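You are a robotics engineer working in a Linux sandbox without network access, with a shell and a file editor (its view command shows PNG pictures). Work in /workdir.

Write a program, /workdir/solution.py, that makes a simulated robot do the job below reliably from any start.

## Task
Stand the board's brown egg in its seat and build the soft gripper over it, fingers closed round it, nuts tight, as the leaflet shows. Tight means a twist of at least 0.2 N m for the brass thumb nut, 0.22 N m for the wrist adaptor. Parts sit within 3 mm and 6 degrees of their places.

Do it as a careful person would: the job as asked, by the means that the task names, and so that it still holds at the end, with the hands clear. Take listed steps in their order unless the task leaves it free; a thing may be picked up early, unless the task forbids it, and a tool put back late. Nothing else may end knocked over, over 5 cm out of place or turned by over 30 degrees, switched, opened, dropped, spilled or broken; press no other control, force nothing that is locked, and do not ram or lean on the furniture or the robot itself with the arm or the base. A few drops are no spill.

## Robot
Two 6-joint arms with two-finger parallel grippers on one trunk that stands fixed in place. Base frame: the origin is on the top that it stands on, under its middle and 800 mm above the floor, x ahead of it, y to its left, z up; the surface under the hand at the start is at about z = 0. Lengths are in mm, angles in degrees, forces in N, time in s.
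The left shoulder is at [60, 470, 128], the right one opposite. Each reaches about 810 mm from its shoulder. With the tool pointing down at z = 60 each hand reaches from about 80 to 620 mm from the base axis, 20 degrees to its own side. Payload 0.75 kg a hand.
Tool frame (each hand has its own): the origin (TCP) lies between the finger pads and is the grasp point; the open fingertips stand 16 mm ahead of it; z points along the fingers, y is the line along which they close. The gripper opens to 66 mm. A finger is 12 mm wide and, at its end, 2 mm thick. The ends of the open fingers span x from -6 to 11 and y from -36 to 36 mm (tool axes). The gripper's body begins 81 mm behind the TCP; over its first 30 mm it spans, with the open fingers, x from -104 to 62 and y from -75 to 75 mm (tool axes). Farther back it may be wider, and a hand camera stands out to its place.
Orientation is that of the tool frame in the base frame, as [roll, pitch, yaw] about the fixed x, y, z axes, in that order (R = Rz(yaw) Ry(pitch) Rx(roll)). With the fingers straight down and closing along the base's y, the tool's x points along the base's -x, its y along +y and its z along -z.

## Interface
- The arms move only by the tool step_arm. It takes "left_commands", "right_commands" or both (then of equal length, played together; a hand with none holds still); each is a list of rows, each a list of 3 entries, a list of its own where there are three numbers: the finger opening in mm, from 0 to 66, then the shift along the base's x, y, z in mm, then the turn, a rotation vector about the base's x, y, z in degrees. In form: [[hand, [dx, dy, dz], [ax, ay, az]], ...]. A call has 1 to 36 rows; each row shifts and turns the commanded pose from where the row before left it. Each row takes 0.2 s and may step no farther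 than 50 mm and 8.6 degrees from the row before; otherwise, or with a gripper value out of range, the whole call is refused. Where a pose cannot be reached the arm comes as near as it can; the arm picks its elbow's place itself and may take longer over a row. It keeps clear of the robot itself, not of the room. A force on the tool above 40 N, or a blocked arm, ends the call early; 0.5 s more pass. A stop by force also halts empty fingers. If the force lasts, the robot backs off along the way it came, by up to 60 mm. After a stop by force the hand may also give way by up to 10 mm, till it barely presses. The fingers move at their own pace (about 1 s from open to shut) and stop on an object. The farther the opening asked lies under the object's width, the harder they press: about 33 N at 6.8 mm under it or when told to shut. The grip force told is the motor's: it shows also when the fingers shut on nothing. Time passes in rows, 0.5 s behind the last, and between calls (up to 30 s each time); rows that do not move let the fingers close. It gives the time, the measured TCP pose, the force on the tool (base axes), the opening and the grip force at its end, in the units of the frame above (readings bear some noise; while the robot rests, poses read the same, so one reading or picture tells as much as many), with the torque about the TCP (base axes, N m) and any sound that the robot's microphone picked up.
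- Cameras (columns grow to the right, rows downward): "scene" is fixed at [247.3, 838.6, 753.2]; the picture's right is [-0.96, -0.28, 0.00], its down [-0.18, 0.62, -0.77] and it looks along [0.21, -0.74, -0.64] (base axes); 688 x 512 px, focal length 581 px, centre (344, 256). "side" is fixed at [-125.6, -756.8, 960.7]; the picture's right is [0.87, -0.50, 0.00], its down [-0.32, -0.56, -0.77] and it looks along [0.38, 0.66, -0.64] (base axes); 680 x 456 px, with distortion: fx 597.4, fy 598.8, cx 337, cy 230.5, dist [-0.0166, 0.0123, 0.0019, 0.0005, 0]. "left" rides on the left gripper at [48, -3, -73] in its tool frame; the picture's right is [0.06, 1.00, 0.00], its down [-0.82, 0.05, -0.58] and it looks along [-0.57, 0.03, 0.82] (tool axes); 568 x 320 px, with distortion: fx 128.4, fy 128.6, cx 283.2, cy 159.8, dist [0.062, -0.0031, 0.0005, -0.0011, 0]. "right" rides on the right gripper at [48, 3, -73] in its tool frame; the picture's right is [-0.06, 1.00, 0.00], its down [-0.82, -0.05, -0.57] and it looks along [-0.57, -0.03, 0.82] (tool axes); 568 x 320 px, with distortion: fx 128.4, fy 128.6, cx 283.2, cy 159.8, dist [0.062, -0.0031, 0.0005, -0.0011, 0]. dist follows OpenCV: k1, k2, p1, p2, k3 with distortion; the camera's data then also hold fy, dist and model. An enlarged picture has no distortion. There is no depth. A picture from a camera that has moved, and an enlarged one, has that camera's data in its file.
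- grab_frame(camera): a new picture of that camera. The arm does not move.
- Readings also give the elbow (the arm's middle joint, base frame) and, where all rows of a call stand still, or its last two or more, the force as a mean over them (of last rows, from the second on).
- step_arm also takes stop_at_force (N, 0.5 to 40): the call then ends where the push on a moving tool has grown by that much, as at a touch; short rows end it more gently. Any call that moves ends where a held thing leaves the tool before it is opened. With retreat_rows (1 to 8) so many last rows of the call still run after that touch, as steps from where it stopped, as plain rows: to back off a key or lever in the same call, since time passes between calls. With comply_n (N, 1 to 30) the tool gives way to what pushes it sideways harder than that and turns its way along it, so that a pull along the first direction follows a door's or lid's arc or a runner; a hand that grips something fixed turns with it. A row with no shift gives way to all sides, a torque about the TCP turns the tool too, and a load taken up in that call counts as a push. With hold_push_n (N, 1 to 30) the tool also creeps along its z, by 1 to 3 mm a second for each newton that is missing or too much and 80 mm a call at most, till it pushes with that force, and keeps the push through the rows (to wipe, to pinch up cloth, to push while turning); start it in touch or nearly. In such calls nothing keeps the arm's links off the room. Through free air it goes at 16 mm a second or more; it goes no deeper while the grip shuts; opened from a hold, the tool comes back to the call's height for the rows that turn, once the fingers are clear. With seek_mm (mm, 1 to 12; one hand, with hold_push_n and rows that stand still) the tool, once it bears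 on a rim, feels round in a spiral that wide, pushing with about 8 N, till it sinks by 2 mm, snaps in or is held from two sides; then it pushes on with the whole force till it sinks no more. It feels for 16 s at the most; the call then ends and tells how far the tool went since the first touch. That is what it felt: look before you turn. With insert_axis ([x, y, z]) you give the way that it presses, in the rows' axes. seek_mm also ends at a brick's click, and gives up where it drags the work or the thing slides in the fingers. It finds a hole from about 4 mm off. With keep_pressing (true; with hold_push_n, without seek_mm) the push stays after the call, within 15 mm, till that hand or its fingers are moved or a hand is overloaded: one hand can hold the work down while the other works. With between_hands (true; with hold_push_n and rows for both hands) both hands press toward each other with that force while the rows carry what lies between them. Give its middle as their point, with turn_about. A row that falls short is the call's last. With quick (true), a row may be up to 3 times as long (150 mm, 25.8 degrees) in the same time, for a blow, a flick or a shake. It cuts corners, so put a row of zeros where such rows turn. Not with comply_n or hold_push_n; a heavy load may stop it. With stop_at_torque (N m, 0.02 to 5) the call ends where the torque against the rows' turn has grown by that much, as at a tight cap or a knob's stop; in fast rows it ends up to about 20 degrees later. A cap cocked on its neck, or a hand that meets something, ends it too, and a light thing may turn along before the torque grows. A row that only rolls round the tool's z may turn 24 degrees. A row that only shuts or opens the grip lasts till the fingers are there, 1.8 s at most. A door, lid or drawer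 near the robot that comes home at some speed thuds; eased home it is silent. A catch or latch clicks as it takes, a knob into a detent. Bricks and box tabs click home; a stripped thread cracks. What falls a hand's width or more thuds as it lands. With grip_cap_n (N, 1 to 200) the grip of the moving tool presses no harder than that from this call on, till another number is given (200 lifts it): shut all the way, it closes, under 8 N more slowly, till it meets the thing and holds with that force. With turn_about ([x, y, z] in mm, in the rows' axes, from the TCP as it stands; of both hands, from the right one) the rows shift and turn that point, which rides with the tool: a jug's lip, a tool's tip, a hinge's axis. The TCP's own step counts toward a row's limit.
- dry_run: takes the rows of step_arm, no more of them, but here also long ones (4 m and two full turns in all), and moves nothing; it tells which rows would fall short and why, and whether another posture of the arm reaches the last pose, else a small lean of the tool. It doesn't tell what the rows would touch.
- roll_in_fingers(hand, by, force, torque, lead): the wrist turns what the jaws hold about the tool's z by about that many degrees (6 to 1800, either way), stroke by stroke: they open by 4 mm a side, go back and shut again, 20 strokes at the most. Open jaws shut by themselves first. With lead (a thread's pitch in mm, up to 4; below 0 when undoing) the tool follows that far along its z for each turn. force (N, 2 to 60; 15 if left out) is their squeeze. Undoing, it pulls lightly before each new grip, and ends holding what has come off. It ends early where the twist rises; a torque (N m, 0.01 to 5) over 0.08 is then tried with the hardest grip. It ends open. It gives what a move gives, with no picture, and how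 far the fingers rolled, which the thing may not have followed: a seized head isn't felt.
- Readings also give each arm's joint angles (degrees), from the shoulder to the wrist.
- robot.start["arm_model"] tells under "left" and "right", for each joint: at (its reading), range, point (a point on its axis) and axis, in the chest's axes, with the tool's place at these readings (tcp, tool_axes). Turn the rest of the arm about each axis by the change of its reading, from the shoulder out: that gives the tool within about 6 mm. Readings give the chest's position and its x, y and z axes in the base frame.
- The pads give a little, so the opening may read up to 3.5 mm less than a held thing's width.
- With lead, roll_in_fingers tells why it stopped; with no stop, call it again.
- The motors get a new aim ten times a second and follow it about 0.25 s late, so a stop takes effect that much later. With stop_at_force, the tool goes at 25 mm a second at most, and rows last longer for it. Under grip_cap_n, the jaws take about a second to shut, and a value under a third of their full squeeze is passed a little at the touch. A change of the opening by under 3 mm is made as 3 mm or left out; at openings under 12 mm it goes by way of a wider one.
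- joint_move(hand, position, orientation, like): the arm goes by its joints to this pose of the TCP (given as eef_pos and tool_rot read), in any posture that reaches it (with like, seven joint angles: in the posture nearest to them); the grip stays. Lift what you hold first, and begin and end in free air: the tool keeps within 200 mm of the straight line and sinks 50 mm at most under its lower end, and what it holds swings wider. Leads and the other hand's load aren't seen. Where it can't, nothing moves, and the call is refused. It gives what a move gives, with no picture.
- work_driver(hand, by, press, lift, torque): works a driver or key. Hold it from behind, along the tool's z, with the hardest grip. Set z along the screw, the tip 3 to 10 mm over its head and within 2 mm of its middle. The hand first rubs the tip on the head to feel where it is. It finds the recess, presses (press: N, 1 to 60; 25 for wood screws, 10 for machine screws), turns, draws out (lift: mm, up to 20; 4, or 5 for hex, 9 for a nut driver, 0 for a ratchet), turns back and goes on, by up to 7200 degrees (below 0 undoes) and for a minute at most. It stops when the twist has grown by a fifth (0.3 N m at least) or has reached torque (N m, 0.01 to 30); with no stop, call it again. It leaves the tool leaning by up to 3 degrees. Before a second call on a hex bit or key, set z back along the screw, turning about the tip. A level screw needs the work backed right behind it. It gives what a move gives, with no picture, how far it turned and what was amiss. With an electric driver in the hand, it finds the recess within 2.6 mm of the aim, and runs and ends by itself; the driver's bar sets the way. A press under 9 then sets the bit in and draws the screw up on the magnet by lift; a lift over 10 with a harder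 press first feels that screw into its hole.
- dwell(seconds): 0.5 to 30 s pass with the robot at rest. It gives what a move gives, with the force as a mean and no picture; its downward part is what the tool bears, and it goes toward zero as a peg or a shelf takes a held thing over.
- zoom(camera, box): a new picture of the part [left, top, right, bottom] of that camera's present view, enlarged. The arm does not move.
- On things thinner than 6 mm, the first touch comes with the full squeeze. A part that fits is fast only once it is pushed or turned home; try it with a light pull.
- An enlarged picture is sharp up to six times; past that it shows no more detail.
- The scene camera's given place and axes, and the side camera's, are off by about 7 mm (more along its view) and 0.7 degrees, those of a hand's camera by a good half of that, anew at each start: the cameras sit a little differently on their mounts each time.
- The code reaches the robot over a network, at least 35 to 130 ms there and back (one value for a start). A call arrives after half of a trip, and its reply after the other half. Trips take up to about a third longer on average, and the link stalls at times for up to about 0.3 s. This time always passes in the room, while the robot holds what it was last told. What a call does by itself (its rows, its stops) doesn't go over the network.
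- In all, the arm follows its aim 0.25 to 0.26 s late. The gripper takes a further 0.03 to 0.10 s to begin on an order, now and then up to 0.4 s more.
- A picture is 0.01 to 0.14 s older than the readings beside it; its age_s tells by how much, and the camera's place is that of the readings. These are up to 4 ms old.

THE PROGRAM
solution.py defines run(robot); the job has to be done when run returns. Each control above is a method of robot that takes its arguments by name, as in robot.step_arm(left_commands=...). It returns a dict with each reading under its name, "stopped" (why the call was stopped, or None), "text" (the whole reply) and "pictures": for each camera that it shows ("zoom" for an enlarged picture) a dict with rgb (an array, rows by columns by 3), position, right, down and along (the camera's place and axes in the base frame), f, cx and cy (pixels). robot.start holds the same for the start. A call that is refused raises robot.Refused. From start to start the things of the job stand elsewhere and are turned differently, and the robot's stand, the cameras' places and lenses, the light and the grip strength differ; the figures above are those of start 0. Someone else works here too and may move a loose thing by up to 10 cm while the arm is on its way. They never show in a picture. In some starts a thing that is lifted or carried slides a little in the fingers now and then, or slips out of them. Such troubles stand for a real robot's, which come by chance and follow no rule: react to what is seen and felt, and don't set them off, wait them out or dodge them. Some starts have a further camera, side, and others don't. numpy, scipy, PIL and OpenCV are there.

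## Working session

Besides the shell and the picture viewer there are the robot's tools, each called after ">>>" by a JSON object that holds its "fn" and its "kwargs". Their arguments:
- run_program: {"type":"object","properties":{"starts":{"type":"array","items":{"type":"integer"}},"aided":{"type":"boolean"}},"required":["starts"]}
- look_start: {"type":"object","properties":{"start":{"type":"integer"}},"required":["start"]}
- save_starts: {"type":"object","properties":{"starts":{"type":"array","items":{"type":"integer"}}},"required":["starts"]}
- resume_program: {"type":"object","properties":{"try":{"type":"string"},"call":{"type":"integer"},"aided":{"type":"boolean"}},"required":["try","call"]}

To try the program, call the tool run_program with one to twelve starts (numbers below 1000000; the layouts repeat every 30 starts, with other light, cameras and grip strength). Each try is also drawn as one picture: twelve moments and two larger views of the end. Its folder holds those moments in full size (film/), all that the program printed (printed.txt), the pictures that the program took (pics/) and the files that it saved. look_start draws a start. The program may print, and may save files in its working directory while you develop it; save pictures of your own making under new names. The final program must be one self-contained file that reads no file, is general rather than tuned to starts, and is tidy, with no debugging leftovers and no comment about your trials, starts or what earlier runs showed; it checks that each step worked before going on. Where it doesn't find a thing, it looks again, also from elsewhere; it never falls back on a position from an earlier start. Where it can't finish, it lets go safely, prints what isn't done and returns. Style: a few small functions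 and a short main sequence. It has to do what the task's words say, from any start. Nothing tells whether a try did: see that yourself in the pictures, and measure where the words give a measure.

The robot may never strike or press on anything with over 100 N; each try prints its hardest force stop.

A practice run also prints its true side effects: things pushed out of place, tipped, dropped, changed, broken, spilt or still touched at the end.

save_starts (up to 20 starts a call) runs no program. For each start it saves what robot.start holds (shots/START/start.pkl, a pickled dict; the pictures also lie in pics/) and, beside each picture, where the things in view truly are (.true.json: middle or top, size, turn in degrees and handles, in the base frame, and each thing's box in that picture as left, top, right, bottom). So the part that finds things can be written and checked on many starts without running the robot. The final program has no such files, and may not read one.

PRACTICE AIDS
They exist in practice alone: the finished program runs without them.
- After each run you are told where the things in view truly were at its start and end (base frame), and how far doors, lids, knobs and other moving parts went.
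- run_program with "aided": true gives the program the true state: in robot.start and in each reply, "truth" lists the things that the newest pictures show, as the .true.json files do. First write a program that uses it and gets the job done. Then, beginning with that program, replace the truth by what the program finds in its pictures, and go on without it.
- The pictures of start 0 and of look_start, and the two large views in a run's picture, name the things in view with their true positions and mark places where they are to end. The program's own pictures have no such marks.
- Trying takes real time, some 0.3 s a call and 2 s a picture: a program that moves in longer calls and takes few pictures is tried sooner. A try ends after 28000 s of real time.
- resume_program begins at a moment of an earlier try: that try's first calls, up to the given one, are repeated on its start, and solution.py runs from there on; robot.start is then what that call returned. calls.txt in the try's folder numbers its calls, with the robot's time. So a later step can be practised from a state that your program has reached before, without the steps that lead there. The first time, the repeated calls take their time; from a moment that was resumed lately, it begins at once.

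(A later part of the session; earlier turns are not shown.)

```bash
cd /workdir; sed -n 1,345p src/i_handling.py
```

```text
# ---------------------------------------------------------------------------------------------- handling

RACK_WAY = pose(at=np.array([(-46, 0, 2), (0, 0, 2), (0, 0, 0)]))
SLOT_WAYS = about(Z, [60, -60, 180])[:, None] @ pose(at=np.array([(82, 0, 8.7), (69, 0, 8.7), (40, 0, 8.7)]))
STEP, SNUG, TIGHT, SHUT = 7.5, .22, .44, 4
BACKS, HEIGHTS = np.array([0, 8, 20, 35, 50, 75, 100, 130]), (0, .9, -.9, 0, 1.8, -1.8, 2.7)


class Site(namedtuple('Site', 'base way')):
    """A place for a part, as the last of a way of poses in the frame of a thing."""

    def world(self):
        return self.base.world() @ self.way

    def axis(self):
        """The direction of the way's last stretch."""
        return unit(np.diff(self.world()[-2:, :3, 3], axis=0)[0])

    def tolerance(self):
        return np.r_[.4 + .8 * abs(self.axis() @ self.world()[-1, :3, :3]), 1.5, 1.5, 2]

    def matching(self, part):
        """The same site, turned as nearly like the part as its symmetry allows."""
        offsets = twist(inv(self.world()[-1] @ part.kind.symmetry) @ part.world())
        return Site(self.base, self.way @ part.kind.symmetry[norm(offsets[:, 3:], axis=1).argmin()])

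    def gap(self, part):
        return move(self.matching(part).world()[-1], part.shape.middle) - part.centre()

    def shortfall(self, part):
        return self.gap(part) @ self.axis()

    def misfit(self, part):
        """How far a part is from this place, in mm and in degrees."""
        offset = inv(self.matching(part).world()[-1]) @ part.world()
        return norm(self.gap(part)), angle(offset[:3, 2], Z) if part.kind.round else norm(twist(offset)[3:])

    def holds(self, part):
        """Whether a part has gone so far in that it stays."""
        aside = norm(np.cross(self.gap(part), self.axis()))
        return -9 < self.shortfall(part) < part.kind.caught and aside < 4 and self.misfit(part)[1] < 20


def backed(tools, distance):
    """Tool poses drawn back between the fingers' own line and straight up."""
    y, z = tools[..., :3, 1], tools[..., :3, 2]
    return frame(np.eye(3), np.multiply.outer(distance, unit(Z - y * y[..., 2:] - z))) @ tools


def standoffs(arm, tools, clearance, least, slack=0):
    """From how far back the tool poses are best approached, and at what cost. A cramped standoff costs more."""
    backs, costs, tight = np.zeros(len(tools)), np.full(len(tools), np.inf), np.zeros(len(tools))
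    left = np.arange(len(tools))
    for back in BACKS:
        q = arm.joints(backed(tools[left], back))
        play = np.minimum(leeway(q), (HIGH[2] - q[:, 2]) / 5) + slack / 3
        left, play, room = left[play > 1], play[play > 1], clearance(q[play > 1]) + slack
        left, play, room = (values[room > .3 + .03 * back] for values in (left, play, room))
        tight[left] = np.maximum(tight[left], (2 + .1 * back) / (room + .5) + 8 / (play + 2))
        free = (room > 15) & (back >= least)
        cost = tight[left] + back / 100 + np.where(free, 0, 10 if back >= 20 else np.inf)
        backs[left[cost < costs[left]]] = back
        costs[left], left = np.minimum(costs[left], cost), left[~free]
    return backs, costs


def reach(cell, arm, part, T, tools, opening, slack=0):
    """Standoffs and costs of these poses of the tool round the part, if that lay at T."""
    found, usable = np.full((2, len(tools)), np.inf), tools[:, 2, 2] < .3
    clearance = cell.clearance(arm, opening, [part], [(part.shape, T)], laden=False)
    found[:, usable] = standoffs(arm, tools[usable], clearance, 50, slack)
    return found


def way_costs(cell, arm, part, way, grips, opening, slack=0, turns=None):
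    """The costs of turns and grips for a part that is led along a way of poses, and taken or let go at the last.

    A long level stretch at the end calls for a light touch, which an arm lacks along its own length.
    """
    held = combine(part.kind.symmetry if turns is None else turns, grips)
    costs = reach(cell, arm, part, way[-1], way[-1] @ held, opening, slack)[1]
    clearance, stretch = cell.clearance(arm, part.kind.width, [part], laden=False), np.ptp(way[-2:, :2, 3], axis=0)
    for T in way[:-1]:
        costs[np.isfinite(costs)] += .5 * standoffs(arm, T @ held[np.isfinite(costs)], clearance, 0, slack)[1]
    if norm(stretch) > 20:
        drag = arm.drag(arm.joints(way[-2] @ held), unit((way[-1] - way[-2])[:3, 3]))
        costs += np.clip(5 * (drag - 5.7), 0, 30)
    return costs.reshape(-1, len(grips))


def slots(cell, finger):
    """The slots of rack and palm that are free for a finger. In the rack it may face either way."""
    sites = [Site(cell.board, RACK_WAY @ pose((0, 0, yaw), (x - yaw / 25, y, 122)))
             for x, y in RACK_SLOTS for yaw in (0, 180)]
    sites += [Site(palm, way) for palm in cell.parts if palm.shape is PALM and palm.placed for way in SLOT_WAYS]
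    others = np.array([other.world()[:3, 3] for other in cell.parts if other is not finger])
    return [site for site in sites if norm(others - site.world()[-1, :3, 3], axis=1).min() > 25]


def board_sites(cell, part, turns):
    """Sites on free stretches of the board, for a part in any of these turns."""
    spots = move(cell.board.world(), grid(rect(-95, 130, -270, 280), 15, 9))
    others = np.vstack([move(t.world(), t.shape.points) for t in cell.things() if t is not part])
    room = norm(spots[:, None, :2] - others[others[:, 2] > BOARD_TOP + 3, :2], axis=2).min(1) - part.kind.size
    room[cell.hidden(spots, spots.mean(0) + 9000 * Z, [part])] = -1
    turns = turns @ pose(at=-part.shape.middle)
    turns = along(Z, BOARD_TOP - move(turns, part.kind.shape.points)[..., 2].min(1)) @ turns
    worth, places = np.minimum(room, 60) - .03 * norm(spots - part.centre(), axis=1) - 99 * (room < 8), []
    while len(places) < len(turns) or len(places) < 5 * len(turns) and worth.max() > -30:
        best = spots[worth.argmax()]
        places += list(pose(at=best * (1, 1, 0)) @ turns)
        worth[norm(spots - best, axis=1) < 110] = -999
    return [Site(cell.board, inv(cell.board.world()) @ along(Z, [12, 0]) @ T) for T in places]


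def resting_sites(cell, part):
    """Sites where a part would lie still, to be taken up anew."""
    if part.kind.shape is FINGER:
        return slots(cell, part)
    lying = about(Z, np.arange(0, 360, 45)) @ about(Y, 90)
    return board_sites(cell, part, np.r_[pose()[None], lying] if part.kind.round else about(Z, np.arange(0, 120, 20)))


def berth(cell, part, site):
    """Where a part is, or is on its way into: a given site, a slot, or None if it lies free."""
    for other in [site] + slots(cell, part) * (part.kind.shape is FINGER):
        way, (off, askew) = other.world()[:, :3, 3], other.misfit(part)
        if off < min(norm(way[0] - way[-1]) + 15, 30) and (other is site or askew < 90):
            return other


def way_in(cell, part, site):
    """The poses that lead to where a part is, in its own frame. A finger that hangs askew is set straight."""
    other = berth(cell, part, site)
    if other is None:
        return pose()[None]
    way = other.world()[:, :3, 3]
    end = part.world() if other is site or other.misfit(part)[1] < 6 else other.world()[-1]
    return np.r_[inv(part.world()) @ pose(at=way[:-1] - way[-1]) @ end, [pose()]]


def plans(cell, part, site):
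    """Ever more painstaking plans: the cost, the arm and grip to take a part with, and the site to take it to next.

    In the second it may be put down on the way. In the third the fingers may open less, and close on it askew.
    In the fourth they reach less far round it.
    """
    def costs(way, opening, turns):
        return np.array([way_costs(cell, arm, part, way, grips, opening, 0, turns) for arm in cell.arms])

    def taking(opening):
        """A part that is in its site already is set right there, in the grip in which it is taken."""
        staying = costs(site.matching(part).world(), kind.ajar, turns) if site.holds(part) else 0
        return np.maximum(costs(start, opening, turns), staying)

    def best():
        own = kind.costs + 2 * grips[:, 2, 2] + 5 + 2 * cell.whim(2, len(grips))
        table = np.array([first.min(1)] + ends)
        hops = (table[:, None] + table + own).reshape(len(table), len(table), -1)
        total, after = dijkstra(hops.min(2), indices=1, return_predecessors=True)
        after = max(after[0], 1)
        side, k = divmod(hops[0, after].argmin(), len(grips))
        return total[0], cell.arms[side], turns[first[side, :, k].argmin()] @ grips[k], sites[after - 1], part

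    kind, start, turns, grips = part.kind, part.world() @ way_in(cell, part, site), part.kind.symmetry, part.kind.grips
    first, sites, ends = taking(kind.gape), [site], [costs(site.world(), kind.ajar, turns).min(1)]
    yield best()
    sites += resting_sites(cell, part)
    ends += [costs(other.world(), kind.gape, turns[::1 + kind.round]).min(1) + 2 * part.hops for other in sites[1:]]
    yield best()
    turns = pivot(kind.waist * Z, ASKEW) if kind.round else turns
    for penalty in (0, 10):
        first = taking(kind.ajar) + 20 * norm(turns[:, 2:3, :2], axis=2) + penalty
        yield best()
        grips = pose(at=grips[:, :3, 2] * (-2.5, -2.5, 0)) @ grips


def easiest(cell, parts, site):
    """The plan for the part that is easiest to bring to a site."""
    options = []
    for enough, more in zip((16, 19, 35, np.inf), zip(*[plans(cell, part, site) for part in parts])):
        options += more
        best = min(options, key=lambda option: option[0])
        if best[0] < enough:
            return best[1:]
    for part in parts:
        part.sure = False
    raise Setback(f'no hand gets at the {parts[0].kind.name}')


def opening_for(cell, arm, part, tool):
    """The fingers open well clear of a part if there is room for that."""
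    roomy = cell.clearance(arm, part.kind.gape, [part], laden=False)(arm.joints(tool)) > .3
    return part.kind.gape if roomy else part.kind.ajar


def approach(cell, part, arm, grip, fast=False, opening=None):
    """Brings the open fingers round a part, at this pose of the tool in the part's frame. A loose part must show."""
    planned = part.world() @ grip
    opening = opening or opening_for(cell, arm, part, planned)
    back = reach(cell, arm, part, part.world(), planned[None], opening, 1)[0, 0] or 20
    arm.set_jaws(opening)
    cell.go(arm, arm.joints(backed(planned, back)))
    part.sure &= fast
    stops = [back] + [stop for stop in (45, 18) if stop < back - 15] + [0]
    for stop, after in zip(stops, stops[1:]):
        view = cell.look(arm, part.centre(), part.kind.size + 14)
        if cell.observe(part, view, .53, NUDGED) is False and not fast:
            raise Setback(f'the {part.kind.name} is not where it was')
        if cell.clearance(arm, opening, [part])(arm.joints(part.world() @ grip)) < -3:
            raise Setback(f'there is no room round the {part.kind.name}')
        arm.glide(inv(grip), *backed(part.world() @ grip, [stop, after]) @ inv(grip))
    return back


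def pinch(part, arm, grip, tolerance=(1, 1, 1, 2, 2, 2)):
    """Shuts the fingers on a part. Gives the lag of the joints before that."""
    arm.settle(inv(grip), part.world(), np.array(tolerance), 5)
    if norm(arm.error(pose(at=PINCH), part.world() @ grip @ pose(at=PINCH))[:3]) > 5:
        raise Setback(f'the hand does not get round the {part.kind.name}')
    lag, arm.girth = arm.lag, part.kind.girth(grip)
    arm.set_jaws(0, part.kind.squeeze)
    if not arm.gripping() or arm.width > arm.girth + 2 + part.kind.width * abs(grip[2, 1]):
        raise Setback(f'the fingers missed the {part.kind.name}')
    return lag


def pick(cell, part, arm, grip):
    """Takes hold of a part. Tells how far to draw back with it."""
    part.rescues, back = 0, approach(cell, part, arm, grip)
    pinch(part, arm, grip)
    cell.belief.adopt(part, arm)
    askew = abs(grip[2, 1]) * norm(grip[:2, 1])
    part.local[1, 3] -= move(part.local, move(grip, PINCH))[1]
    arm.load, part.sure = cell.belief.reset(part, part.drift(1) + part.kind.doubt(0, 50 * askew)), True
    return back


def draw_out(cell, arm, site, back=40):
    """Takes the held part out of where it lies."""
    part, slot = arm.load, berth(cell, arm.load, site)
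    if part.kind.shape is FINGER and slot and slot.base is not cell.board:
        return slide_out(cell, arm, slot)
    way = part.world() @ way_in(cell, part, site)[::-1]
    for start, goal in zip(way, way[1:]):
        arm.glide(part.local, start, goal, 8)
    arm.glide(pose(), arm.world(), backed(arm.world(), back), 20)
    check_load(cell, arm)


def check_load(cell, arm, view=None):
    """Sees how the held part lies in the fingers. Soft parts are squashed between them."""
    part, kind = arm.load, arm.load.kind
    if kind.soft:
        share = (arm.width + .3 + min(kind.squeeze / 33, 1)) / arm.girth
        part.shape = Squashed(kind.shape, part.local[1, :3], np.clip(share, .7, 1))
    view = view or cell.snap(arm.camera, part.centre(), kind.size + 10)
    if not arm.gripping() or cell.observe(part, view, .5, (.2, 2, 5)) is False and part.sure:
        part.sure = False
        raise Setback(f'the {kind.name} has slipped')


def bring(cell, arm, site):
    """Carries the held part to the last stretch of a site's way. Gives the site, turned to suit the hand."""
    part, grip = arm.load, inv(arm.load.local)
    costs = way_costs(cell, arm, part, site.world(), grip[None], part.kind.ajar, slack=3)
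    if np.isinf(costs.min()):
        raise Setback(f'the {part.kind.name} lies wrongly in the fingers')
    site = Site(site.base, site.way @ part.kind.symmetry[costs.argmin()])
    tool = site.world()[0] @ grip
    back = standoffs(arm, tool[None], cell.clearance(arm), 20 * (len(site.way) < 3), 3)[0][0]
    back = back or 60 * (len(site.way) < 3)
    cell.go(arm, arm.joints(backed(tool, back)))
    for k in range(2):
        cell.bearings(cell.snap(arm.camera))
        watch(cell, arm, site)
        way = site.world() @ inv(part.local)
        way = np.r_[backed(way[0], [back, 15, 0] if len(way) < 3 else [back, 0]), way[1:-1]] @ part.local
        arm.glide(part.local, *way[k:k + 2])
    return site


def watch(cell, arm, site, camera=None):
    """Looks at the held part and at the place that it is to go to. Tells whether that place was seen."""
    part = arm.load
    ends = np.array([part.centre(), move(site.world()[-1], part.shape.middle)])
    view = cell.snap(camera or arm.camera, ends.mean(0), norm(ends[0] - ends[1]) / 2 + part.kind.size + 8)
    if camera is None:
        check_load(cell, arm, view)
        return cell.review(view, site.base)
    return cell.review(view, site.base) and cell.observe(part, view, .62, (0, .7))


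def let_go(cell, arm, part):
    """Opens the fingers, and draws them back without brushing the part."""
    tool = arm.world()
    arm.set_jaws(opening_for(cell, arm, part, tool))
    arm.glide(pose(), tool, backed(tool, 6), 3.5)
    back = standoffs(arm, tool[None], cell.clearance(arm, without=[part]), 50, 3)[0][0] or 30
    arm.glide(pose(), *backed(tool, [6, back]), 15)


def release(cell, arm, parent):
    """Leaves the held part on a thing."""
    part, arm.load = arm.load, None
    part.shape, part.sure = part.kind.shape, False
    cell.belief.adopt(part, parent)
    cell.belief.jolt(part, 2)
    let_go(cell, arm, part)


def lower(cell, arm, site):
    """Lets the held part down onto board or rack. A squashed finger must swell first, or it would fall through."""
    part, racked = arm.load, len(site.way) == len(RACK_WAY)
    goal = pose(at=2 * racked * Z) @ site.world()[-1]
    arm.glide(part.local, part.world(), pose(at=2 * Z) @ goal, 6)
    arm.settle(part.local, goal, np.array([1, 1 - racked / 2, .7, 2, 2, 2]), 3 + 3 * racked)
    if racked:
        arm.set_jaws(0, 4)


def put_down(cell, arm, site):
    """Leaves the held part at a resting site."""
    part, skill = arm.load, lower if site.base is cell.board else slide
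    skill(cell, arm, bring(cell, arm, site))
    release(cell, arm, site.base)
    part.sure, part.hops = len(site.way) > 2, part.hops + 1


def fetch(cell, part, site):
    """Brings a part to a site, with as many changes of grip as that needs. Gives the arm, and the site as turned."""
    for _ in range(4):
        inside, (arm, grip, stop, _) = site.holds(part), easiest(cell, [part], site)
        back = pick(cell, part, arm, grip)
        if inside and stop is site:
            return arm, site.matching(part)
        draw_out(cell, arm, site, back)
        if stop is site:
            return arm, bring(cell, arm, site)
        put_down(cell, arm, stop)
        if not part.sure:
            confirm(cell, part)
    raise Setback(f'the {part.kind.name} does not come into a useful grip')
```

```bash
cd /workdir; sed -n 346,700p src/i_handling.py
```

```text
def unload(cell, arm, site):
    """Empties a hand after a setback. The part is put down, unless it is in its site or won't come away."""
    part = arm.load
    if part.placed:
        return release(cell, arm, site.base)
    arm.set_jaws(0)
    if arm.width < 1.5:
        arm.load = None
        return strike_off(cell, part)
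    part.rescues += 1
    if part.sure and site.holds(part) or part.rescues > 2:
        return release(cell, arm, site.base)
    part.sure, arm.girth = part.sure and arm.gripping(), min(arm.girth, arm.width + 2)
    draw_out(cell, arm, site)
    hanging = board_sites(cell, part, about(Z, np.arange(0, 360, 45)) @ about(Y, 180) @ frame(part.local[:3, :3], 0 * Z))
    lifted = [[Site(other.base, along(Z, lift) @ other.way) for other in hanging] for lift in (0, 5, 12, 25)]
    for sites in [resting_sites(cell, part) * part.sure] + lifted:
        costs = [way_costs(cell, arm, part, other.world(), inv(part.local)[None], part.kind.gape).min()
                 + 10 * (other.base is not cell.board) + cell.whim() for other in sites]
        if np.isfinite(costs).any():
            return put_down(cell, arm, sites[np.argmin(costs)])
    raise Setback(f'there is no room for the {part.kind.name}')


# ---------------------------------------------------------------------------------------------- fitting

def align(cell, arm, site):
    """Looks and corrects till the held part stands exactly before the last stretch of its way."""
    for k in range(3):
        if not watch(cell, arm, site):
            cell.bearings(cell.snap(arm.camera))
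        for camera in cell.fixed:
            watch(cell, arm, site, camera)
        if k and abs(arm.error(arm.load.local, site.world()[-2]) / site.tolerance()).max() < 1.3:
            return
        arm.settle(arm.load.local, site.world()[-2], site.tolerance())


def enter(arm, site, depth=5.5, gate=0):
    """Feeds the held part forward, keeping it on its line. Tells whether it got that deep.

    If it strays from the line before it is through the gate, it goes back to start again.
    """
    start, axis, aim = site.world()[-2], site.axis(), 0
    for _ in range(12 + 3 * gate):
        error = arm.error(arm.load.local, start)
        sunk, astray = error[:3] @ (axis @ start[:3, :3]), abs(error[2]) > 1 and aim < gate + 1
        if gate and astray:
            aim = -.5
        elif sunk > depth:
            return True
        else:
            aim = min(max(aim, sunk) + 1.5, sunk + np.clip((4 - arm.bearing(axis)) / 2, -1, 3.5))
        arm.correct(arm.load.local, pose(at=aim * axis) @ start, site.tolerance())
    return False


def insert(cell, arm, site, forces=(3,)):
    """Pushes the held part home ever harder, or till it snaps in. It feels for the opening if it bears on a rim."""
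    part, snaps = arm.load, arm.snaps
    for _ in range(3):
        if not site.holds(part):
            align(cell, arm, site)
            if not enter(arm, site):
                arm.feel(site.axis(), 3, 3)
        for force in forces:
            if arm.snaps == snaps:
                arm.press(site.axis(), min(force + 2 * min(cell.mishaps, 3), 30))
        arm.ease(site.axis())
        cell.belief.jolt(site.base)
        watch(cell, arm, site)
        if site.holds(part):
            return
        arm.glide(part.local, part.world(), site.world()[-2], 5)
    raise Setback(f'the {part.kind.name} does not go home')


def nestle(cell, arm, site):
    """Stands the egg in its seat."""
    align(cell, arm, site)
    for share in (.4, .7, 1):
        arm.correct(arm.load.local, site.world()[0] @ along(Z, -10 * share), site.tolerance())
    arm.press(-Z, 2)


def drive(cell, arm, site):
    """Drives a finger along a slot till it is there or stalls. The stand gives way, so only the pictures tell."""
    part, left, stalls = arm.load, site.shortfall(arm.load), 0
    while stalls < 2 and left > 1:
        for stride in np.linspace(0, min(left + 1, 8), 3)[1:]:
            arm.correct(part.local, pose(at=(stride - left) * site.axis()) @ site.world()[-1], site.tolerance())
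        cell.belief.jolt(site.base, 3)
        for camera in cell.fixed + [None]:
            watch(cell, arm, site, camera)
        before, left = left, site.shortfall(part)
        stalls += before - left < stride / 3


def slide(cell, arm, site):
    """Slides a finger into its slot. If it catches, it is tried a little higher and lower."""
    part = arm.load
    for height in HEIGHTS:
        line = Site(site.base, site.way @ along(Z, height))
        if not site.holds(part):
            mouth = Site(site.base, line.way @ along(X, -3.7 * part.local[1, 0] ** 2))
            align(cell, arm, mouth)
            enter(arm, mouth, 7, 4)
        drive(cell, arm, line)
        if site.shortfall(part) < 2.5 and site.holds(part):
            return
        arm.glide(part.local, part.world(), site.world()[-2], 5)
        cell.belief.jolt(site.base, 3)
    raise Setback('the finger does not go into its slot')


def slide_out(cell, arm, site):
    """Slides a finger out of a slot, till it is well clear of the palm."""
    watch(cell, arm, site)
    for height in HEIGHTS[:3]:
        way_out = Site(site.base, site.way[::-2] @ along(Z, height))
        drive(cell, arm, way_out)
        if way_out.shortfall(arm.load) < 6:
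            return
    raise Setback('the finger sticks in its slot')


def best_touch(cell, thing, point):
    """The arm, and the pose of its nearly shut hand in a thing's frame, to push on a point along that frame's -x."""
    ways = combine(about(Z, range(-50, 51, 25)), about(Y, range(-150, -89, 15)))
    touches, tips = combine(ways, about(Z, [0, 90, 180, 270])) @ pose(at=-PINCH), hand_spheres(SHUT)[:, :3]
    touches = pose(at=point - np.outer(move(touches, tips[tips[:, 2] > 10])[..., 0].min(1), X)) @ touches
    ready = thing.world() @ along(X, 5) @ touches
    costs = np.array([reach(cell, arm, thing, thing.world(), ready, SHUT)[1] for arm in cell.arms])
    if np.isinf(costs.min()):
        raise Setback('no fingertip gets there')
    side, k = divmod(np.argmin(costs + touches[:, 0, 2] + cell.whim(len(touches))), len(touches))
    return cell.arms[side], touches[k]


def poke(cell, finger):
    """Pushes a fitted finger to the end of its slot."""
    arm, touch = best_touch(cell, finger, (10.7, 0, 8))
    back = approach(cell, finger, arm, along(X, 5) @ touch, True, SHUT)
    start, goal = finger.world() @ along(X, 5), finger.site.world()[-1] @ along(X, -1.5)
    arm.glide(inv(touch), start, goal, 2)
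    arm.settle(inv(touch), goal, np.array([.7, 2, 2, 3, 3, 3]), 2)
    finger.local = finger.site.way[-1]
    cell.belief.jolt(finger.parent, 2)
    arm.glide(inv(touch), goal, start, 4)
    arm.glide(pose(), arm.world(), backed(arm.world(), back), 15)


def draw_board(cell):
    """Draws the rack's end of the board a little nearer, to make room for what lies behind it."""
    board, cell.drawn = cell.board, True
    arm, touch = best_touch(cell, board, (126, -255, 105))
    arm.set_jaws(SHUT)
    cell.go(arm, arm.joints(board.world() @ along(X, 10) @ touch))
    for shift in (-18, -18, -18, 12):
        arm.glide(inv(touch), arm.world() @ inv(touch), board.world() @ along(X, shift), 4, 20)
        cell.belief.jolt(board, 20)
        cell.regain()
    for part in cell.parts:
        part.sure &= part.parent is not cell.mat


def best_stroke(cell, arm, part):
    """The best clockwise stroke of a hand round a threaded part: its worth, and the grips along it."""
    clearance, options = cell.clearance(arm, part.kind.gape, [part]), []
    for lean in (0, -10, 10, -17, 17, -24, 24, -32, 32, -40, 40):
        grip = pose((0, 180 - lean, 0), (part.kind.waist + 1) * Z) @ pose(at=(not lean) * 2 * X - PINCH)
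        grips = about(Z, -np.arange(0, 720, STEP)) @ grip
        q = arm.joints(part.world() @ grips)
        good = (leeway(q) > 3) & (clearance(q) > 3) & (abs(q - np.roll(q, 1, 0)).max(1) < 25)
        run = 0
        for k in range(len(q)):
            run = min(run + 1, 41) * good[k]
            options.append(((run - 1) / (1 + (lean / 17) ** 2), grips[k + 1 - run:k + 1]))
    return max(options, key=lambda option: option[0])


def wind(arm, held, axis, degrees, **options):
    """Turns a frame held by the hand clockwise about the z of another, and leads it onto that axis."""
    start = inv(axis) @ arm.world() @ held
    shares = np.linspace(0, 1, round(degrees / STEP) + 1)[1:]
    off = np.r_[start[:2, 3], .3 + degrees / 330, twist(swing(Z, start[:3, 2]))[3:]]
    path = axis @ untwist(-np.outer(shares, off)) @ pivot(start[:3, 3], about(Z, -degrees * shares)) @ start
    return arm.send(arm.joints(path @ inv(held)), **options)


def tighten(arm, axis):
    """Turns on in small steps till the twist is well over what is asked, friction and all. Gives its peak."""
    twists = [0]
    while len(twists) < 12 and max(twists) < TIGHT:
        turned_on = arm.joints(axis @ about(Z, -2) @ inv(axis) @ arm.world())
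        arm.follow(np.array([arm.q, turned_on]), np.array([arm.lag, arm.lag]))
        twists.append(arm.torque[2])
        if len(twists) > 4 and max(twists[-2:]) < max(SNUG, max(twists) - .08):
            break
    return max(twists)


def keep_track(cell, arm, part):
    """Sees where the stand has got to with a threaded part on it. How that part is turned does not matter."""
    view, before = cell.snap(arm.camera, part.centre(), 50), part.world()
    if not (cell.review(view) or cell.regain()):
        raise Setback('the stand has moved')
    part.local = part.local @ about(Z, twist(inv(part.world()) @ before)[5])
    cell.observe(part, view, .55)


def regrip(cell, arm, part, grips):
    """Opens the fingers, turns them back well above what lies under the part, and shuts them on it again."""
    astray = arm.moored * norm(move(inv(part.world()) @ arm.world(), PINCH)[:2])
    arm.set_jaws(part.kind.gape)
    if astray > 4.5:
        cell.belief.jolt(part.parent, astray)
        keep_track(cell, arm, part)
    way = grips[:effort(arm.q, arm.joints(part.world() @ grips)).argmin() + 1:2][::-1]
    lifts = np.minimum(3.5 * np.arange(len(way))[::-1], 7)
    arm.send(arm.joints(part.world() @ along(Z, lifts) @ way), rest=1, quick=True)
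    keep_track(cell, arm, part)
    arm.lag, arm.moored, part.sure = pinch(part, arm, grips[0], (1.3, 1.3, 2, 3, 3, 5)), True, True


def stroke(arm, part, home, steps, longest):
    """Turns a part on by so many steps, some at a time, and draws it toward home. Gives the twist at the end."""
    axis = part.world()
    held = inv(arm.world()) @ axis
    axis[:2, 3] += np.clip((home - axis)[:2, 3] / 3, -1, 1)
    for share in np.array_split(range(steps), steps // longest + 1):
        stopped = wind(arm, held, axis, STEP * len(share), stop_at_torque=.1)
        if not arm.gripping():
            raise Setback(f'the fingers have slipped off the {part.kind.name}')
        part.local = part.local @ along(Z, -1.1 * STEP * len(share) / 360)
        peak = tighten(arm, axis) if stopped or arm.torque[2] > SNUG else 0
        if peak > SNUG + .03:
            break
    return peak


def screw(cell, part, site):
    """Runs a threaded part down to its place and tightens it. The stand may turn along at the end."""
    cell.belief.reset(part, spread(.3, .3, 1.5, 1, 1, 0))
    (_, grips), arm = max([(best_stroke(cell, arm, part), arm) for arm in cell.arms], key=lambda o: o[0][0])
    steps, home, peak, enough = len(grips) - 1, inv(cell.board.world()) @ part.world(), 0, TIGHT - .06
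    k = standoffs(arm, part.world() @ grips, cell.clearance(arm, part.kind.gape), 50)[1].argmin()
    approach(cell, part, arm, grips[k], fast=True)
    for _ in range(600 // steps):
        regrip(cell, arm, part, grips)
        if peak > SNUG + .03:
            peak, enough = tighten(arm, part.world()), enough - .02
        else:
            peak = stroke(arm, part, cell.board.world() @ home, steps, 13 if site.shortfall(part) > 2 else 6)
        cell.belief.loosen(part, spread(.1, .1, .4, .2, .2, 0))
        cell.belief.jolt(part.parent, .6)
        if peak > SNUG + .03:
            cell.belief.loosen(cell.stand, loose(inv(cell.stand.world()) @ part.world(), (1, 1, 0), (0, 0, 5)))
        if peak > enough:
            return let_go(cell, arm, part)
    raise Setback(f'the {part.kind.name} does not get tight')


def tamp(cell, part, site):
    """Presses a part down evenly, with a fingertip on either side of its middle."""
    (grips, _), = pinches([17 * Z], range(-30, 31, 10), 0, range(0, 360, 30))
    costs = [reach(cell, arm, part, part.world(), part.world() @ grips, part.kind.gape)[1] for arm in cell.arms]
    side, k = divmod(np.argmin(costs + 8 * grips[:, 2, 2] + cell.whim(len(grips))), len(grips))
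    arm = cell.arms[side]
    approach(cell, part, arm, grips[k], fast=True)
    for force in (3, 14 + 4 * min(cell.mishaps, 3)):
        arm.press(site.axis(), force)
    arm.ease(site.axis())
    cell.belief.jolt(part, 2)
    let_go(cell, arm, part)


# -------------------------------------------------------------------------------------- minding the egg

EGG_SEATED, EGG_PIVOT = 31.7 * Z, 24 * Z


def leans(cell, egg, limit):
    """Whether the egg leans by more than a limit. It is looked at from as many sides as it takes to tell."""
    egg.local[:3, 3] += EGG_SEATED + EGG_PIVOT - move(egg.local, EGG_PIVOT)
    cell.belief.reset(egg, loose(EGG_PIVOT, .6, (5, 5, 0)))
    views, seen = [], []
    for camera in cell.fixed + [None] * 4:
        centre = move(egg.world(), 36 * Z)
        views.append(cell.snap(camera, centre, 100) if camera else cell.examine(centre, 50, views, [egg], (40, 52)))
        cell.review(views[-1])
        if cell.observe(egg, views[-1], .6):
            seen.append(views[-1])
        tilt = angle(egg.local[:3, 2], Z)
        doubt = np.linalg.eigvalsh(cell.belief.doubt(egg, egg.parent)[3:5, 3:5])[1] ** .5
        if len(seen) > 1 and (doubt < 1.1 or tilt + 1.5 * doubt < limit):
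            break
    egg.sure = len(seen) > 1 and bool(endwise(egg, seen) > -5)
    return tilt > limit


def shoulder_grip(cell, egg, goal):
    """The arm and the grip that take the egg by its shoulder, astride a soft finger, with room to stand it up."""
    (grips, _), = pinches([32 * Z, 35 * Z], [*range(-90, -59, 5), *range(60, 91, 5)], -.5, range(0, 360, 60))
    costs = [np.maximum(*[reach(cell, arm, egg, T, T @ grips, egg.kind.ajar)[1] for T in (egg.world(), goal)])
             for arm in cell.arms]
    if np.isinf(np.min(costs)):
        raise Setback('no hand gets at the egg')
    side, k = divmod(np.argmin(costs + cell.whim(len(grips))), len(grips))
    return cell.arms[side], grips[k]


def stand_up(cell, egg):
    """Takes the egg's weight off its seat, turns it upright and lets it down again."""
    site = cell.site = Site(cell.stand, pose(at=EGG_SEATED) @ along(Z, [1.7, 0]))
    egg.local = site.way[-1] @ pivot(EGG_PIVOT, swing(Z, egg.local[:3, 2]))
    arm, grip = shoulder_grip(cell, egg, site.world()[-1])
    pick(cell, egg, arm, grip)
    lifted, upright = along(Z, 1.7) @ egg.world(), site.world()[0]
    arm.glide(egg.local, egg.world(), lifted, 1)
    arm.glide(egg.local, lifted, upright, 1.5)
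    arm.settle(egg.local, upright, np.array([.6, .6, 1.2, 1.2, 1.2, 3]), 3)
    arm.glide(egg.local, upright, upright @ along(Z, -2.4), 1.5)
    release(cell, arm, cell.stand)


def right_egg(cell, egg):
    """The egg creeps over in its seat while the gripper is built. It is stood up again between the soft fingers."""
    for attempt in range(3):
        leaning = leans(cell, egg, min(3.8 + .3 * attempt + .5 * cell.mishaps, 5.5))
        if not egg.sure:
            raise Setback('the egg is not seen in its seat')
        if not leaning:
            return
        stand_up(cell, egg)
    raise Setback('the egg takes long to stand up')
```

```bash
cd /workdir; cat src/j_job.py; sed -n 1,30p src/a_geometry.py
```

```text
# ----------------------------------------------------------------------------------------------- the job

TRIES = 12


def look_round(cell, centre, reach):
    """Surveys the ground round a point, and adds the parts found there."""
    search(cell, cell.survey(spots_near(cell, centre, reach, 30) + 8 * Z), spots_near(cell, centre, reach, 4))


def begin(cell):
    cell.find_station()
    for slot in RACK_SLOTS:
        finger = Part(cell, KINDS['finger'], cell.board.world() @ pose(at=(*slot, 122)))
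        cell.belief.reset(finger, finger.kind.doubt((3, 3, .3), 5)).sure = True
    for arm in cell.arms:
        cell.go(arm, PARKED)
    look_round(cell, cell.board.world()[:3, 3], 400)
    cell.belief.adopt(cell.mat, None)
    cell.begun = True


def loose_parts(cell, kind):
    """The parts of a kind that are still to be fitted. They are looked for if there are none, or if some are missed."""
    for centre, reach in [(place, 130) for other, place in cell.refuted if other is kind][-1:] + [
            (cell.board.world()[:3, 3], 520), (None, None)]:
        known = [part for part in cell.parts if part.kind is kind]
        parts = [part for part in known if not (part.placed or kind.shape is EGG and norm(part.local[:2, 3] - SPARE_EGG) < 35)]
        if parts and (len(known) >= kind.count or cell.mishaps % 2 == 0 or not reach):
            return parts
        if reach:
            look_round(cell, centre, reach)
    raise Setback(f'no {kind.name} is to be seen')


def choose(cell, kind, site):
    """The part to fit next: one that has got to the site already, or else the easiest. Setbacks call for a new look."""
    parts = loose_parts(cell, kind)
    parts = [part for part in parts if norm(site.gap(part)) < 30] or parts
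    for part in parts:
        if cell.mishaps and not part.sure:
            confirm(cell, part)
    places = move(inv(cell.board.world()), np.array([part.centre() for part in parts]))
    if cell.mishaps % 2 and not cell.drawn and within(BEHIND_RACK, places).all():
        draw_board(cell)
    part = easiest(cell, parts, site)[-1] if len(parts) > 1 else parts[0]
    if not part.sure:
        confirm(cell, part)
    return part


def assume_in(cell, part, site):
    """Takes a part to be on the line of its site, as far in as it was felt to go."""
    T = pose(at=-max(site.shortfall(part), 0) * site.axis()) @ site.world()[-1]
    part.parent, part.local, part.site, part.sure = site.base, inv(site.base.world()) @ T, site, False
    cell.belief.reset(part, part.kind.doubt(1.5, 2.5))


def close_views(cell, part, count):
    """Close pictures of a fitted part: from where the working hand stands, and then from ever other sides."""
    arm, views = max(cell.arms, key=lambda arm: effort(arm.q, PARKED)), []
    for _ in range(count):
        centre, radius = part.centre(), part.kind.size + 25
        views.append(cell.examine(centre, radius, views, [part]) if views else cell.look(arm, centre, radius))
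        cell.review(views[-1], part.parent)
        yield views[-1]


def sits_right(cell, part):
    """Whether a part sits in its place, as seen from several sides if need be."""
    if part.shape is EGG:
        return not leans(cell, part, min(4.5 + cell.mishaps / 2, 7)) and part.sure
    seen = []
    for k, view in enumerate(close_views(cell, part, 4)):
        if cell.observe(part, view, .57, NUDGED):
            seen.append(view)
            allowed = (1.2, 3) if k == 0 else (2, 4.5) if cell.mishaps < 2 else (2.7, 5.5)
            if np.less(part.site.misfit(part), allowed).all() and endwise(part, seen) > 5:
                return True
    part.sure = len(seen) > 1 and bool(endwise(part, seen) > 5)
    return False


def keep_home(cell, fingers):
    """Work on the barbs may drag a finger outward. Then it is pushed back to the end of its slot."""
    for finger in fingers:
        for _ in range(2):
            cell.belief.loosen(finger, spread(2, .3, .3, .5, .5, 1))
            for view in close_views(cell, finger, 3):
                if cell.observe(finger, view, .57) and cell.belief.doubt(finger, finger.parent)[0, 0] < .3:
                    break
            if finger.site.shortfall(finger) < 1.3 + cell.mishaps / 2:
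                break
            poke(cell, finger)


def recover(cell):
    """Leaves both hands empty and clear after a setback, and finds board and stand again."""
    cell.regain()
    for arm in cell.arms:
        if arm.load is not None:
            unload(cell, arm, cell.site)
        elif cell.clearance(arm)(arm.q) < 10:
            arm.set_jaws(max(arm.width + 8, arm.opening))
            arm.glide(pose(), arm.world(), backed(arm.world(), 20), 10)


def persist(cell, step, failure):
    """Tries a step till it works, and puts things in order after each setback."""
    for cell.mishaps in range(TRIES):
        try:
            if cell.mishaps:
                recover(cell)
            return step()
        except Exception as trouble:
            print(f'Once more: {trouble}.')
    raise Setback(failure)


def fit(cell, name, base, way, skill, finish=None, prepare=None):
    """Fits one part and checks it. Some parts are set on by the skill, and finished after letting go."""
    def attempt():
        if prepare:
            prepare()
        part = choose(cell, KINDS[name], site)
        if not (finish and site.holds(part)):
            arm, turned_site = fetch(cell, part, site)
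            skill(cell, arm, turned_site)
            release(cell, arm, base)
        assume_in(cell, part, site)
        if finish:
            finish(cell, part, site)
        if not sits_right(cell, part):
            raise Setback(f'the {name} does not sit right')
        part.placed = True
        return part

    site = cell.site = Site(base, way)
    return persist(cell, attempt, f'the {name} is not fitted')


def build(cell):
    stand, gently = cell.stand, partial(insert, forces=[2])
    fit(cell, 'seat', stand, along(Z, [25, 12]), insert)
    egg = fit(cell, 'egg', stand, along(Z, [38, 31.7]), nestle)
    palm = fit(cell, 'palm', stand, along(Z, [177, 152]), insert)
    for post in POSTS:
        fit(cell, 'nut', stand, pose(at=(*post, 0)) @ along(Z, [177, 160]), gently, screw)
    fingers = [fit(cell, 'finger', palm, way, slide) for way in SLOT_WAYS]
    for finger in fingers:
        fit(cell, 'ring', finger, along(Z, [38, 16]), insert)
    fit(cell, 'manifold', palm, about(Z, 60) @ along(Z, [61, 32.5]), partial(insert, forces=[4, 8]), tamp,
        lambda: keep_home(cell, fingers))
    adaptor = fit(cell, 'adaptor', palm, along(Z, [61, 44.5]), gently, screw)
    fit(cell, 'coupling', adaptor, along(Z, [48, 33]), partial(insert, forces=[7, 18, 24, 30]))
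    persist(cell, lambda: right_egg(cell, egg), 'the egg is not upright')


def withdraw(cell):
    """Leaves the hands empty and parked, as far as that can be done."""
    for cell.mishaps in range(5):
        try:
            if cell.mishaps or any(arm.load for arm in cell.arms):
                recover(cell)
            for arm in cell.arms:
                cell.go(arm, PARKED)
            return
        except Exception as trouble:
            print(f'Not parked yet: {trouble}.')


def run(robot):
    cell = Cell(robot)
    try:
        begin(cell)
        build(cell)
    except Setback as trouble:
        print(f'Not finished: {trouble}, and the leaflet\'s later steps are not done.')
    withdraw(cell)
"""Builds the soft gripper on its trial stand, round the board's egg.

Every thing is a small model of edges and convex solids. The models are fitted to the edges in the camera
pictures, and one Kalman filter keeps the places of the things together with the errors of arms and cameras.
Lengths are in mm, angles in degrees, and poses are 4 x 4 matrices, often stacked.
"""
from collections import namedtuple
from functools import lru_cache, partial
from itertools import islice, product

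import cv2
import numpy as np
from scipy.sparse.csgraph import dijkstra
from scipy.spatial import ConvexHull
from scipy.spatial.transform import Rotation

cv2.setNumThreads(1)
X, Y, Z = np.eye(3)
norm = np.linalg.norm


class Setback(Exception):
    """A step did not work out. It may be tried again."""


# ---------------------------------------------------------------------------------------------- geometry

def unit(v):
    return v / np.maximum(norm(v, axis=-1, keepdims=True), 1e-12)
```

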